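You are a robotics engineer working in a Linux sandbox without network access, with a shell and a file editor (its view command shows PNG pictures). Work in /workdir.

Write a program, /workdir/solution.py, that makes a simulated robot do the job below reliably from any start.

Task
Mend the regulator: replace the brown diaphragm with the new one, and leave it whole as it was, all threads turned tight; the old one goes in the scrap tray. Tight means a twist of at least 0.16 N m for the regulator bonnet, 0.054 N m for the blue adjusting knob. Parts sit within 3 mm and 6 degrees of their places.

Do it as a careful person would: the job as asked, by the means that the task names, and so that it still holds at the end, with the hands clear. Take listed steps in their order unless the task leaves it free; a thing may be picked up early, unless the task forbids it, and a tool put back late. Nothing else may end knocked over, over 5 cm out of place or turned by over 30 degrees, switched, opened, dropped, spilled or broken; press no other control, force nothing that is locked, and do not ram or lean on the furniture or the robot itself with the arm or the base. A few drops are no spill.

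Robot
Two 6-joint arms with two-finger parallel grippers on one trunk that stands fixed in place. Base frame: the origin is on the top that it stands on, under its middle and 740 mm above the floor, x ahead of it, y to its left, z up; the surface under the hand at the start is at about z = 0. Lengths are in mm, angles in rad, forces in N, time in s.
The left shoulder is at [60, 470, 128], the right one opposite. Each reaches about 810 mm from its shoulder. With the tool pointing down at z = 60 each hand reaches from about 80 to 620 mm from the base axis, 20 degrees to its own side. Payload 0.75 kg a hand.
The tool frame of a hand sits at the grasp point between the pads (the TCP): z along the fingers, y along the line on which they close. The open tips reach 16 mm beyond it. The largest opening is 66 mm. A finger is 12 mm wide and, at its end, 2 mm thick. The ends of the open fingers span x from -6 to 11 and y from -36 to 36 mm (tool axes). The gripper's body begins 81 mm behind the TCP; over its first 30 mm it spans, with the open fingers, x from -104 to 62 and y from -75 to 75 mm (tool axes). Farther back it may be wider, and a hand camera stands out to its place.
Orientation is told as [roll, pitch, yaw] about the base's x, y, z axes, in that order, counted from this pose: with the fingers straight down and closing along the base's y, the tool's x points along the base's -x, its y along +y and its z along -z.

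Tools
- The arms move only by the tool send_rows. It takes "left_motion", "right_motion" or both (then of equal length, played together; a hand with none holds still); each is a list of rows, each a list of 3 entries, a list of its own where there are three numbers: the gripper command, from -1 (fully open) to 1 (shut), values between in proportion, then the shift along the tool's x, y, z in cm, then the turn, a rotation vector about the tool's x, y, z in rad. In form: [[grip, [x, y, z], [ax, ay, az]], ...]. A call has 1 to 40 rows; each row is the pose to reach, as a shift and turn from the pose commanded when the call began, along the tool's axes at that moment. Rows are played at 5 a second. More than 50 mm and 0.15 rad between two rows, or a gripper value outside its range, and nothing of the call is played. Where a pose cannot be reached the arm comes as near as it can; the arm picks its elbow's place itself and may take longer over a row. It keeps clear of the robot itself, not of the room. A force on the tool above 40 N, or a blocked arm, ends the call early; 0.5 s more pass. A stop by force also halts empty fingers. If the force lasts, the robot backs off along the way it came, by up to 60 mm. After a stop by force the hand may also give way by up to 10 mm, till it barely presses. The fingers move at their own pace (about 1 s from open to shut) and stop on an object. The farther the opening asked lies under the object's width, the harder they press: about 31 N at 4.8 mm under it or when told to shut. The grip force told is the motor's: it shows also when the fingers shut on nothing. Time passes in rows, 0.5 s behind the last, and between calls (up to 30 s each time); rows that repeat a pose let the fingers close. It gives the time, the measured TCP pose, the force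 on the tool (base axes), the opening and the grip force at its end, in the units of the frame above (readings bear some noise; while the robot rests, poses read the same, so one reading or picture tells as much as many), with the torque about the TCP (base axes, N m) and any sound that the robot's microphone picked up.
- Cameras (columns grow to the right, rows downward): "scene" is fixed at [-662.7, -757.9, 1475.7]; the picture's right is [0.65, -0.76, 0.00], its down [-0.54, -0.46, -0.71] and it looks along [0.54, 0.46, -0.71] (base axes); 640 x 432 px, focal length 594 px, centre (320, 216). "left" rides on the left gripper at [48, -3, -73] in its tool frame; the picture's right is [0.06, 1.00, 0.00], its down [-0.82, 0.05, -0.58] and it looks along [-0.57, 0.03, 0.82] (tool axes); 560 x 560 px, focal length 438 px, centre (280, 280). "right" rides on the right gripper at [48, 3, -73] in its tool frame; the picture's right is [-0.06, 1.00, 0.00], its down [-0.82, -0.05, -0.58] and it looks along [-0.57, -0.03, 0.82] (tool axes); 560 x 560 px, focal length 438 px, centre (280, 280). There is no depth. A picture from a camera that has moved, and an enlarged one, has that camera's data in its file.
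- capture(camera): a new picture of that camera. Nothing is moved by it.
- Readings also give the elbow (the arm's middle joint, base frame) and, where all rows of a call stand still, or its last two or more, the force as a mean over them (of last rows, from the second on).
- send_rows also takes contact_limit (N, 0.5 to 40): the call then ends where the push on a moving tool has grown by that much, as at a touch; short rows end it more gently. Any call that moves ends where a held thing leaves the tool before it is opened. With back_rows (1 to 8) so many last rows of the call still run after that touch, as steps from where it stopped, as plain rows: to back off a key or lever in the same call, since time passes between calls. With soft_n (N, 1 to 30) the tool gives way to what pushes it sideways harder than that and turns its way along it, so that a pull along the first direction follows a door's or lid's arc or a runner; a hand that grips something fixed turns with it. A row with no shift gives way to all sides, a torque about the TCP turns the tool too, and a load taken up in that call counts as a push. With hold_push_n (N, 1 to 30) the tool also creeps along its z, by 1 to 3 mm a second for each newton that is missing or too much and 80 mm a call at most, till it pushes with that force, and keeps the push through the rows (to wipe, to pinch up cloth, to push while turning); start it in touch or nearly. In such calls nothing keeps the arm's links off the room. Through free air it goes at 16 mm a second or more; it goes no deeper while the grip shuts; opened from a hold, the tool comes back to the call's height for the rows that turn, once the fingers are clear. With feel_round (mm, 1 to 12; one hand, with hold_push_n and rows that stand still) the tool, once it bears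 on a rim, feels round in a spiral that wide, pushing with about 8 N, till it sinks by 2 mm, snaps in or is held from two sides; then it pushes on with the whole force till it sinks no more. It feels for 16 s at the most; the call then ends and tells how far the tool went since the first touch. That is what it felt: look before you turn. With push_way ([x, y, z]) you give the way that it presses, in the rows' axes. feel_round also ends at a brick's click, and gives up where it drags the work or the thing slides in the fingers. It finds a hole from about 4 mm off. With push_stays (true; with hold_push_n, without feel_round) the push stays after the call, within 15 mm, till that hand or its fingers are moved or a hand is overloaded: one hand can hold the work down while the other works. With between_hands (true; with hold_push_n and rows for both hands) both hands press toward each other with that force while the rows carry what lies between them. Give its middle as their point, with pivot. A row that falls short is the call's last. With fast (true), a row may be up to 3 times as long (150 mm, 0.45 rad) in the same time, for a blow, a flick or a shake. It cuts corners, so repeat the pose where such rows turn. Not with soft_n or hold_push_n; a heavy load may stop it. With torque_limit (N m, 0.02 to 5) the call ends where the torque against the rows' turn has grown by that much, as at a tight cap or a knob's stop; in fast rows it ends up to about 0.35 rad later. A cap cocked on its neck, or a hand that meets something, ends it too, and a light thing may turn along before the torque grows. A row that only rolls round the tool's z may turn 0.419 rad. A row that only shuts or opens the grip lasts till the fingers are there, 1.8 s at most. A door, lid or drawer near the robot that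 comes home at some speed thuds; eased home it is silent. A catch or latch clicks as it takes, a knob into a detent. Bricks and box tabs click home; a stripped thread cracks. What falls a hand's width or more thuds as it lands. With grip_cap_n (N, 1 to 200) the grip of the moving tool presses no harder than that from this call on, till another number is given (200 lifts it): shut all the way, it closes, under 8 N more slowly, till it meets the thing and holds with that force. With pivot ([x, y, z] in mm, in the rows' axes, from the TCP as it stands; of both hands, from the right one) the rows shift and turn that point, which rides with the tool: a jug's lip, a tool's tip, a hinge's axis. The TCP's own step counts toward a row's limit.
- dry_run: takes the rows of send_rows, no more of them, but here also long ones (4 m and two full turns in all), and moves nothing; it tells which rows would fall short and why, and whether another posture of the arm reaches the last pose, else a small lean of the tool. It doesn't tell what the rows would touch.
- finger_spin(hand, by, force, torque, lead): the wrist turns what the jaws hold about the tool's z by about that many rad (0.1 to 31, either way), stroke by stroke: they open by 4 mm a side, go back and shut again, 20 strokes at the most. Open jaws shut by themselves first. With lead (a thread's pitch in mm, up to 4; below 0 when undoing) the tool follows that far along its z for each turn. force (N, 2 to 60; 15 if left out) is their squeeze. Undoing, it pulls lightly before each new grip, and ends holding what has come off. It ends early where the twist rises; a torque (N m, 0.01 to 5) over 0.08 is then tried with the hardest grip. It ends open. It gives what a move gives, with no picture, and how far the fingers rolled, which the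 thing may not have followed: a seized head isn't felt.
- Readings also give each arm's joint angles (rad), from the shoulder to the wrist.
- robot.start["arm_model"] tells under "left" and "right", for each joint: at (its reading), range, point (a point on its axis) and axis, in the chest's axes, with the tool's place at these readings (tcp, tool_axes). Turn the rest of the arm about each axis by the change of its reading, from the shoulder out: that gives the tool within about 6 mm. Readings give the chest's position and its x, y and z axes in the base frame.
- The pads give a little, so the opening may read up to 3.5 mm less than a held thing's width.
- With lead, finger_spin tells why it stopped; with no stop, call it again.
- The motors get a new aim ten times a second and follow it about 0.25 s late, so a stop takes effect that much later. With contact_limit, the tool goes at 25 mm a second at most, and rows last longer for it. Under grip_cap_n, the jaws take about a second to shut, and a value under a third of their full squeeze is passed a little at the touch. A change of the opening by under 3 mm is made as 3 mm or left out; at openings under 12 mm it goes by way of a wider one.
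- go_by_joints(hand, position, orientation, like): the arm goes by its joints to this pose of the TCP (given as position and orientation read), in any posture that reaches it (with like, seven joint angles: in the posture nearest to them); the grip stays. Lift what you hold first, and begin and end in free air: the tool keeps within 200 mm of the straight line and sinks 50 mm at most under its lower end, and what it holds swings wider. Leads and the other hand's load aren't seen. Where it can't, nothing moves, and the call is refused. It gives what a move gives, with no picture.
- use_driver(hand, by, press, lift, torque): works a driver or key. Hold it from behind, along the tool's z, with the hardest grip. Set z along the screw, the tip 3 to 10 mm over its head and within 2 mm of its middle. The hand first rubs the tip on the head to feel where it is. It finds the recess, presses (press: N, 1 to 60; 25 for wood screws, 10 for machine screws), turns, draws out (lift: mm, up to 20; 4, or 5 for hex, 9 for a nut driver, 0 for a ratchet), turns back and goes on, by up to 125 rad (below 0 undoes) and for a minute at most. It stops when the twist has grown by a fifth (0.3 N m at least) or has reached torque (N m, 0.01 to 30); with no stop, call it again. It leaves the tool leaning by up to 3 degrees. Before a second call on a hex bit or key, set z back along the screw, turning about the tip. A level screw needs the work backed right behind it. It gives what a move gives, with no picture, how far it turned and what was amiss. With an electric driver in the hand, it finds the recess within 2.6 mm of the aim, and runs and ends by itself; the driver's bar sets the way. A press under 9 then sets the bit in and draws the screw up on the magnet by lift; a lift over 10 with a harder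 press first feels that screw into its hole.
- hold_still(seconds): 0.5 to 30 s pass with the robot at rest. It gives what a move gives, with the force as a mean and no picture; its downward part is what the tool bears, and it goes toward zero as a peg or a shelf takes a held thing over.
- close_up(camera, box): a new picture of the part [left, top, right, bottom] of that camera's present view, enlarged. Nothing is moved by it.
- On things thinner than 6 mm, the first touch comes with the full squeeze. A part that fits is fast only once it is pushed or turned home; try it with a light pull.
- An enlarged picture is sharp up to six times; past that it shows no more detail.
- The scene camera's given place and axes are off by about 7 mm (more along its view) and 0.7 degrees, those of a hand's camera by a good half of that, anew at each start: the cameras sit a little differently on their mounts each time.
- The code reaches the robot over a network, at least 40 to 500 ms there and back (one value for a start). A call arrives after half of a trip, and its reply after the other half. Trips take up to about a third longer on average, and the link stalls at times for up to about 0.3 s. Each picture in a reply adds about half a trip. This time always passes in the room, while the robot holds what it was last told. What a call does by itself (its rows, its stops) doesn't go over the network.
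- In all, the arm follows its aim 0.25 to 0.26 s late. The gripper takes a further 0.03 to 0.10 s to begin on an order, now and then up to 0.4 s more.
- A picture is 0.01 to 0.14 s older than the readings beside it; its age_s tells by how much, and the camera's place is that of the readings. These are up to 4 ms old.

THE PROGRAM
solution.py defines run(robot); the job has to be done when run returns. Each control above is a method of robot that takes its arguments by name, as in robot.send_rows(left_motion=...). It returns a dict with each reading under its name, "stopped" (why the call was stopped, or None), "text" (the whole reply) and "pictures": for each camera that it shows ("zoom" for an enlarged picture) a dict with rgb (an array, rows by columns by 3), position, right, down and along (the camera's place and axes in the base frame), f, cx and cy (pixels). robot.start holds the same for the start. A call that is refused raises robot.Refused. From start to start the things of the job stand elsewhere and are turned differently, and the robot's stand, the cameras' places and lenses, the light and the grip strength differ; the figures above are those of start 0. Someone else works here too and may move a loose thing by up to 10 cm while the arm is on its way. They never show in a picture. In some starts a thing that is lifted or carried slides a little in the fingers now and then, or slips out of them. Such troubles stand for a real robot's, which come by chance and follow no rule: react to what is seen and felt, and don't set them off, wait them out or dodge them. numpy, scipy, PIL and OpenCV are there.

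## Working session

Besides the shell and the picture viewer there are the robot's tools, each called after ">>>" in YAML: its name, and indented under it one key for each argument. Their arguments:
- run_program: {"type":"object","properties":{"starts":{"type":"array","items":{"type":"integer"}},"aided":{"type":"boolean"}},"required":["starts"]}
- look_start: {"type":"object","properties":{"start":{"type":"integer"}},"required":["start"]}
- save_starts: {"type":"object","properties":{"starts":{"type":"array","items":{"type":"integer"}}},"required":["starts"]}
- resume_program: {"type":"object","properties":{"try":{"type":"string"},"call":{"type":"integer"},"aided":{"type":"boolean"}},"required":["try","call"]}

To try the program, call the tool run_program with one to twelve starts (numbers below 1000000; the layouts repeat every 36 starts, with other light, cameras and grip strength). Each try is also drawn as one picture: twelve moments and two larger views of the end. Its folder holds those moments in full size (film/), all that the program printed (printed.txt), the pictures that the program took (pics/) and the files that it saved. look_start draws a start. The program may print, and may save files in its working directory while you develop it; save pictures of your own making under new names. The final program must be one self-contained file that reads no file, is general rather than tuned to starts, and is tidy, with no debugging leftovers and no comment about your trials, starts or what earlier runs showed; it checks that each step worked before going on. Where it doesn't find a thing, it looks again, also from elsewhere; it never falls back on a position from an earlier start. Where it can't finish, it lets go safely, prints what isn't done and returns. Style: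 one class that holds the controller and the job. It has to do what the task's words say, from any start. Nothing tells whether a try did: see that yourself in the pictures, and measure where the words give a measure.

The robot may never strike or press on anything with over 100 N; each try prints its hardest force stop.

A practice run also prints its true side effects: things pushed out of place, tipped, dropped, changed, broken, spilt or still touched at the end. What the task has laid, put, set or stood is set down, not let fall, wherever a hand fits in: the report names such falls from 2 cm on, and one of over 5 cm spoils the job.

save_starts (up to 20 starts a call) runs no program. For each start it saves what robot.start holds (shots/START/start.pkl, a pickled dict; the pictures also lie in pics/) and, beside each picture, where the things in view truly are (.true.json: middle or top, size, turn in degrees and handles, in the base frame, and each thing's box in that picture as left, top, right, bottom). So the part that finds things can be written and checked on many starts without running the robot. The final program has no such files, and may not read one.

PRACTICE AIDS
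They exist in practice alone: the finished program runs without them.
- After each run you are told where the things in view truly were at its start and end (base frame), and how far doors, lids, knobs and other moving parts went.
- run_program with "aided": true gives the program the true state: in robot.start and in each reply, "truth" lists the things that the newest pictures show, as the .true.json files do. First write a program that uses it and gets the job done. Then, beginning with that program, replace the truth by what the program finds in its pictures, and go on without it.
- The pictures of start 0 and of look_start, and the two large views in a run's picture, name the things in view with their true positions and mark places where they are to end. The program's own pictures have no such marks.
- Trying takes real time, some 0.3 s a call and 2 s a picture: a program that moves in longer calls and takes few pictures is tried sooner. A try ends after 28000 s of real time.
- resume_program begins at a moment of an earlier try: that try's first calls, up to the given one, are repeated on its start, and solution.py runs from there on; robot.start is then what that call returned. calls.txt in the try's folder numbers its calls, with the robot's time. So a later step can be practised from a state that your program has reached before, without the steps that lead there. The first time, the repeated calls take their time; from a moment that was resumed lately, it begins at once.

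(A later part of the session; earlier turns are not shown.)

View /workdir/v/b.jpg

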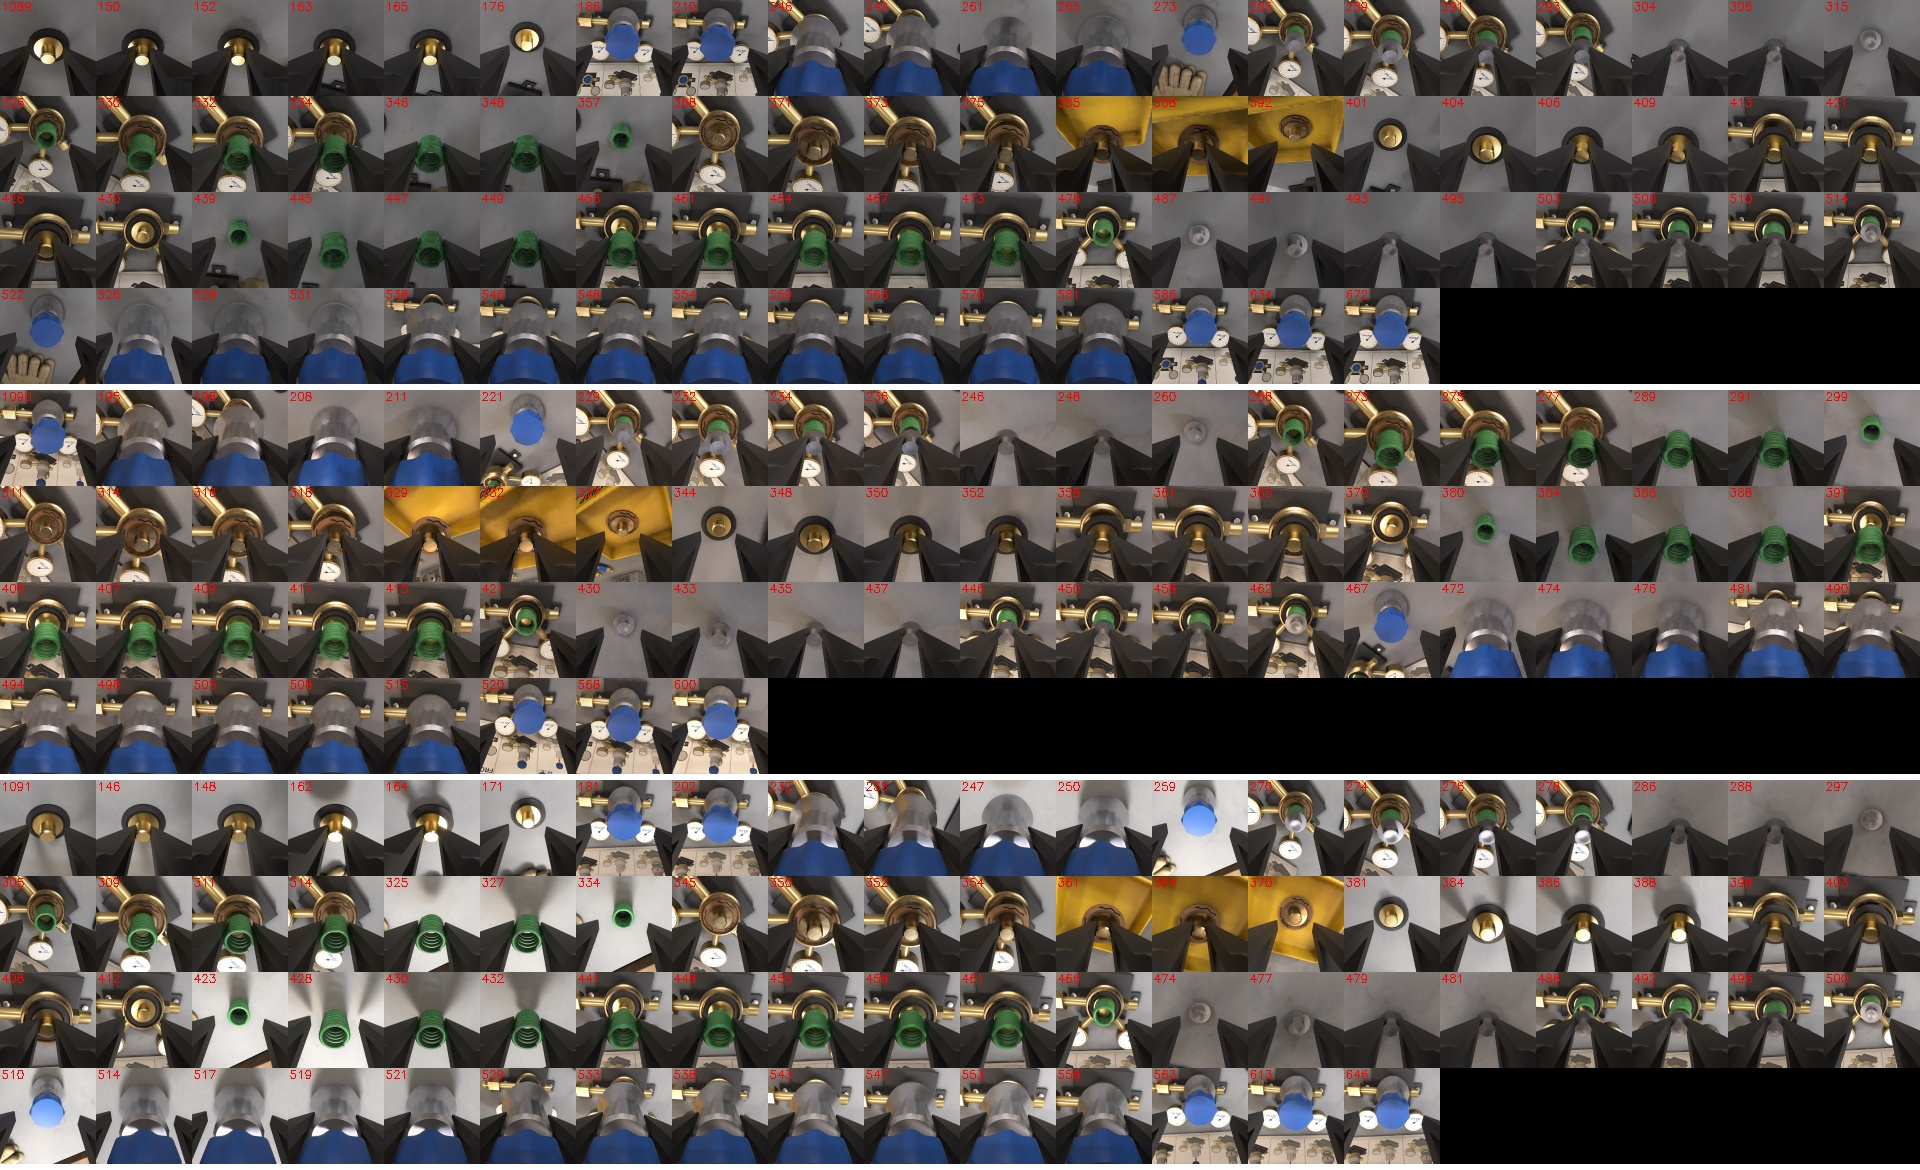

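View /workdir/v/c.jpg

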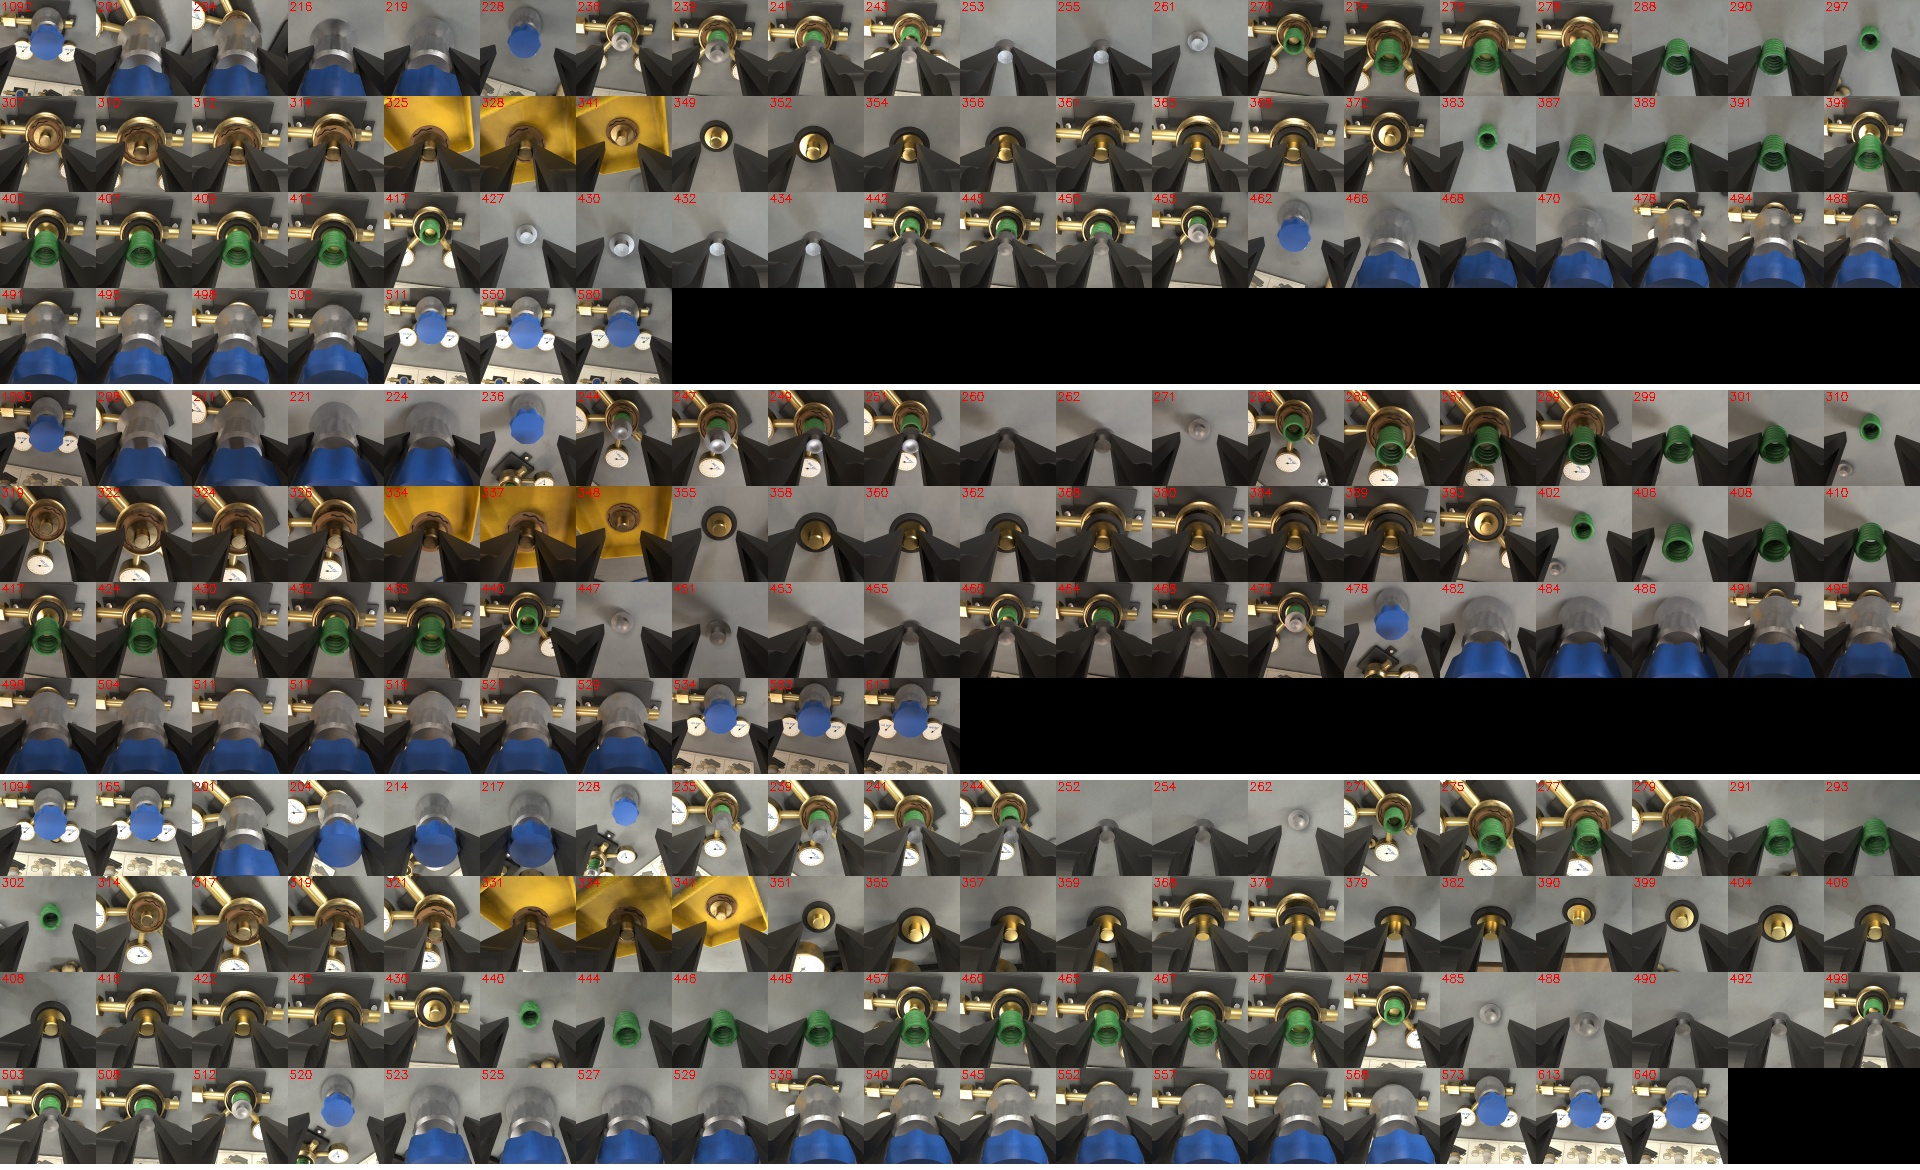

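View /workdir/v/d.jpg

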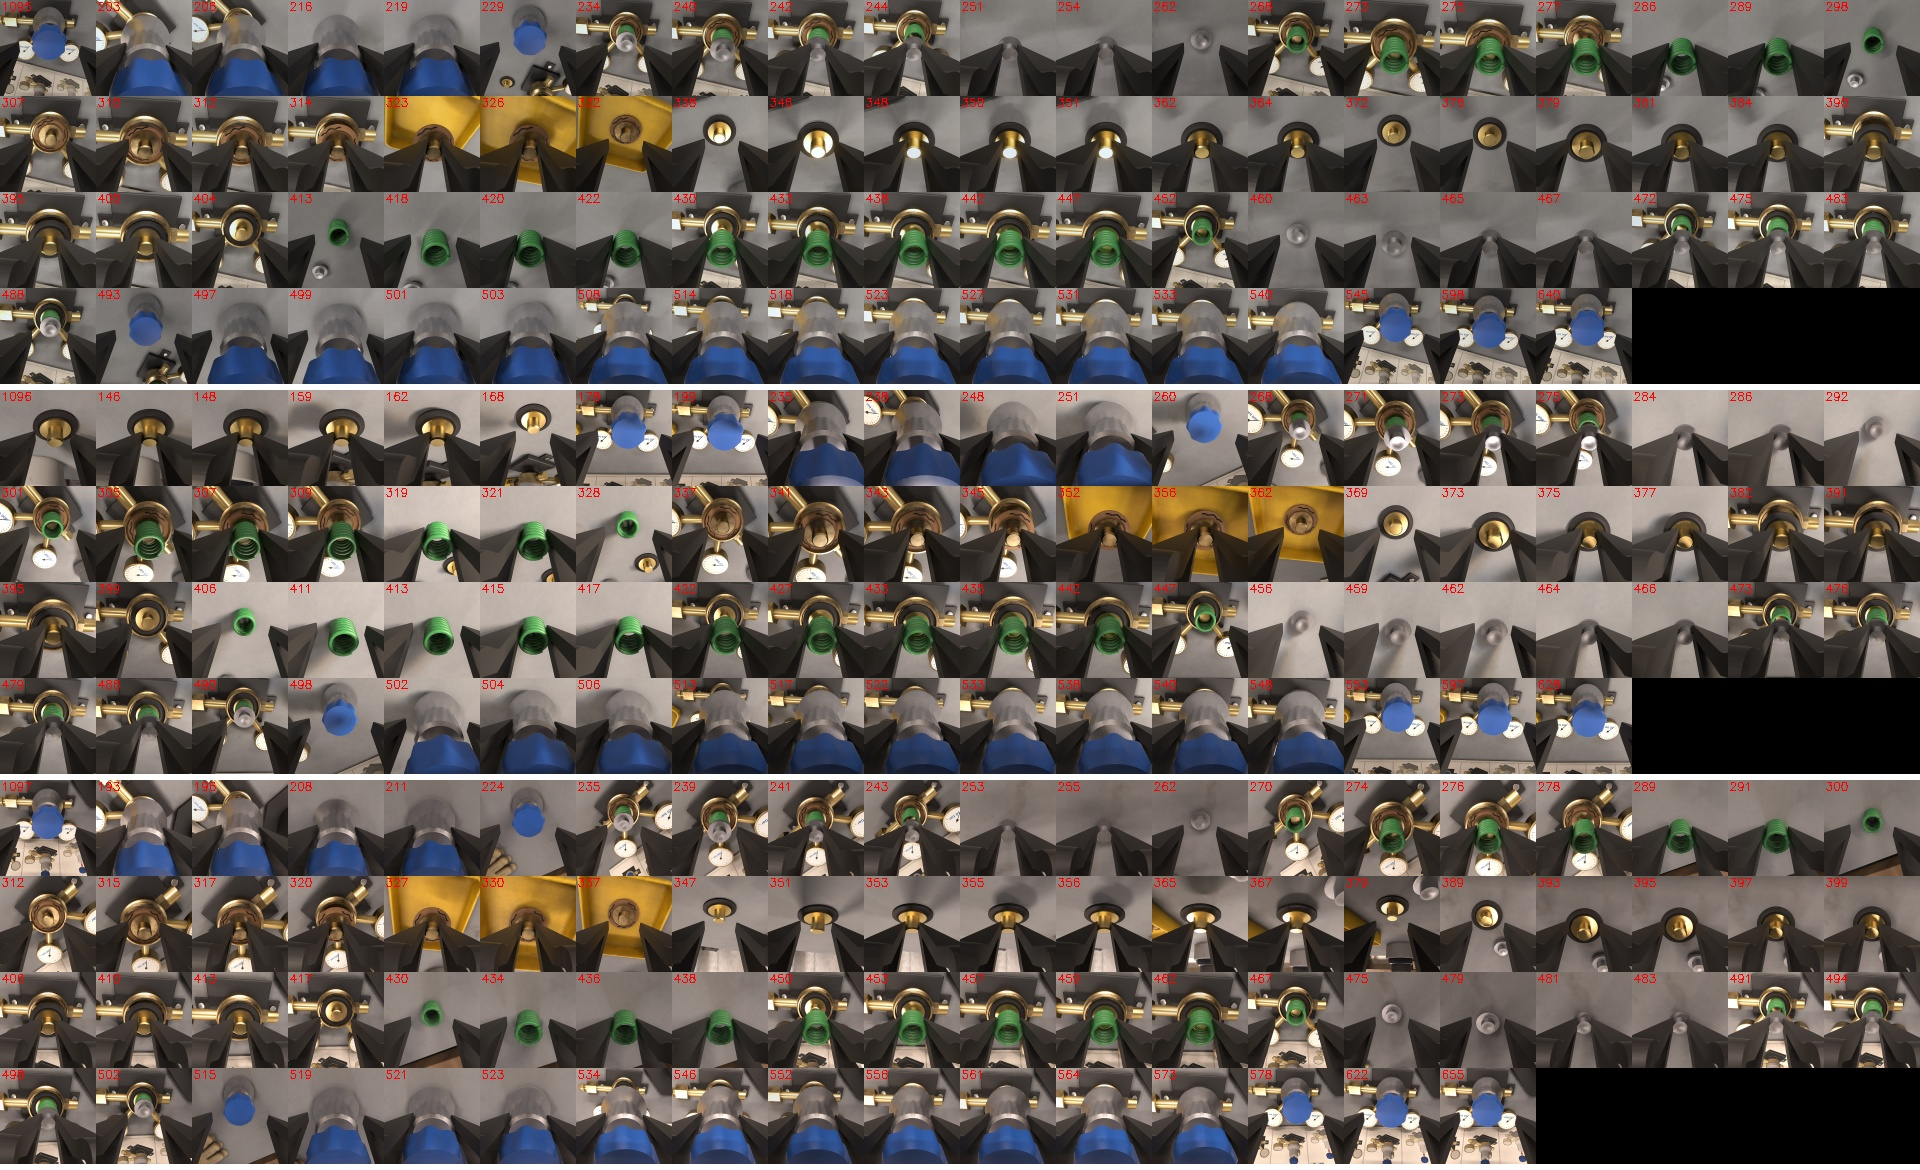

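View /workdir/v/e.jpg

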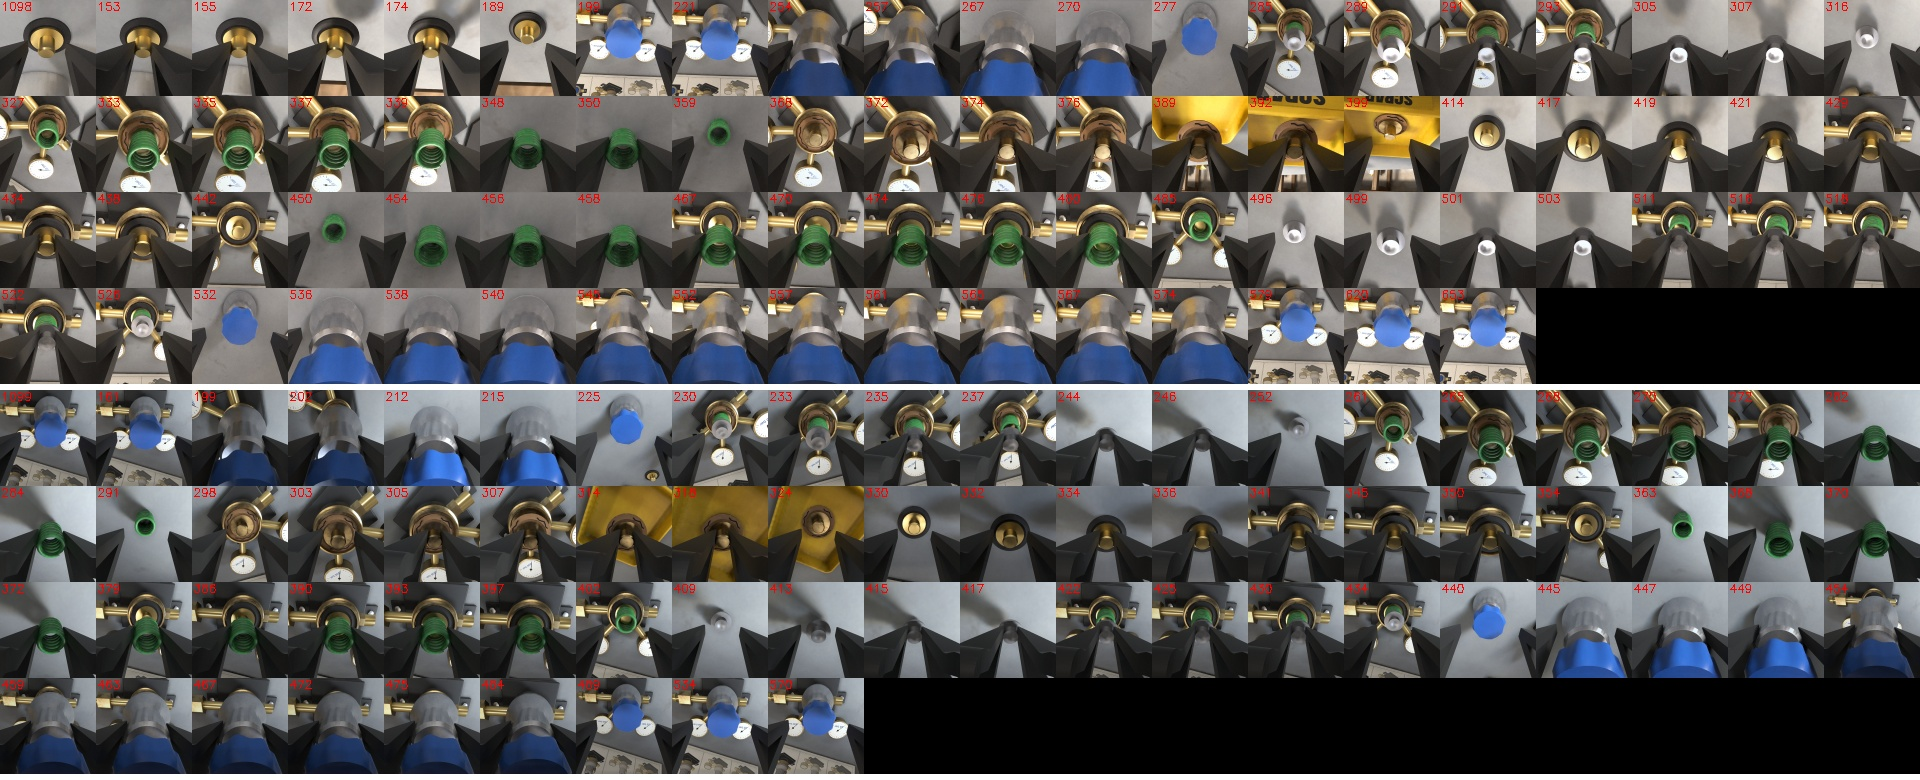

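View /workdir/v/a.jpg

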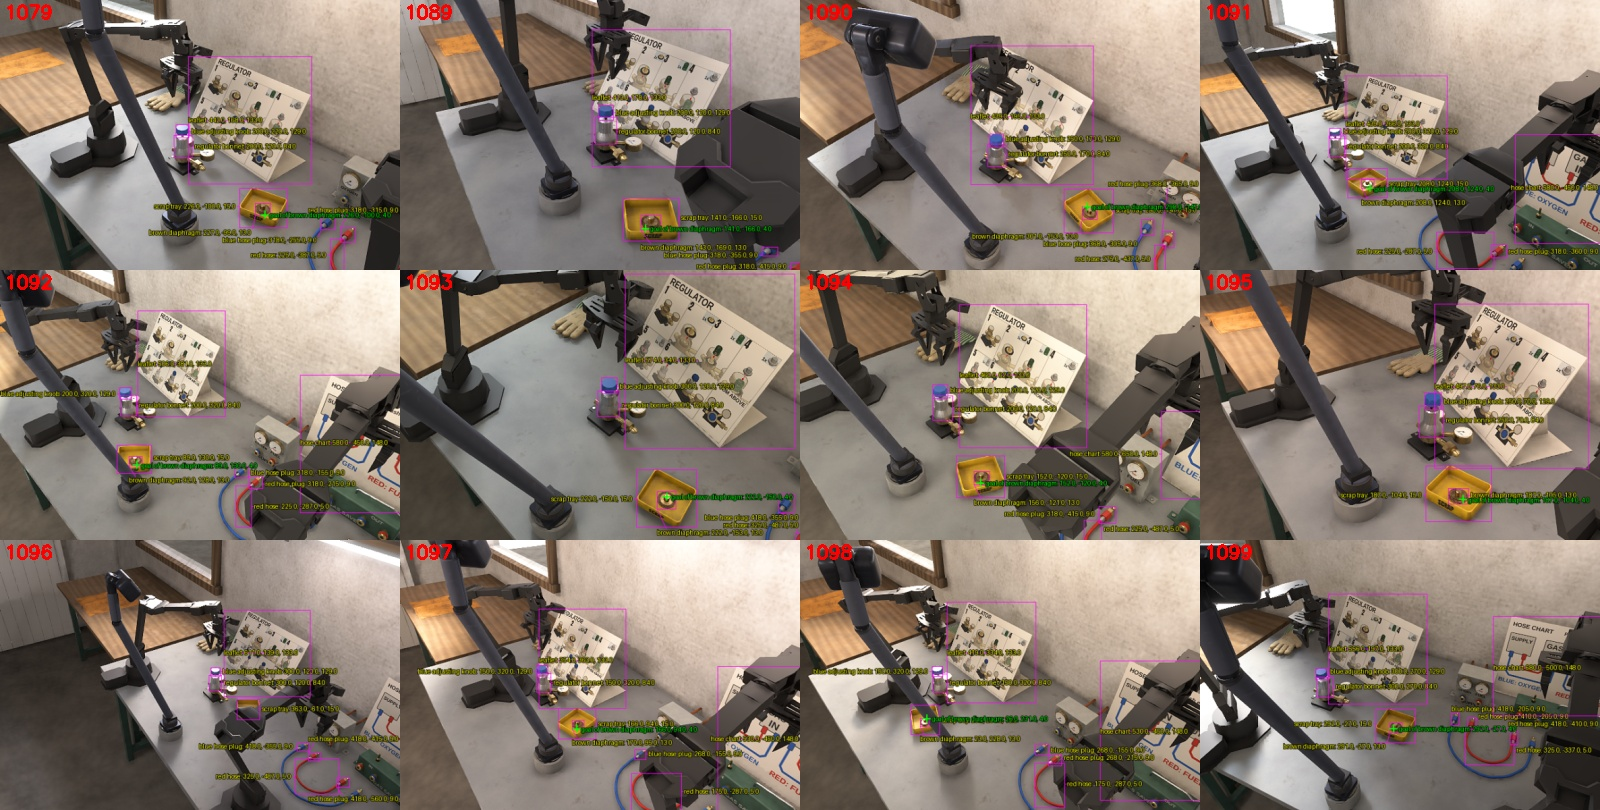

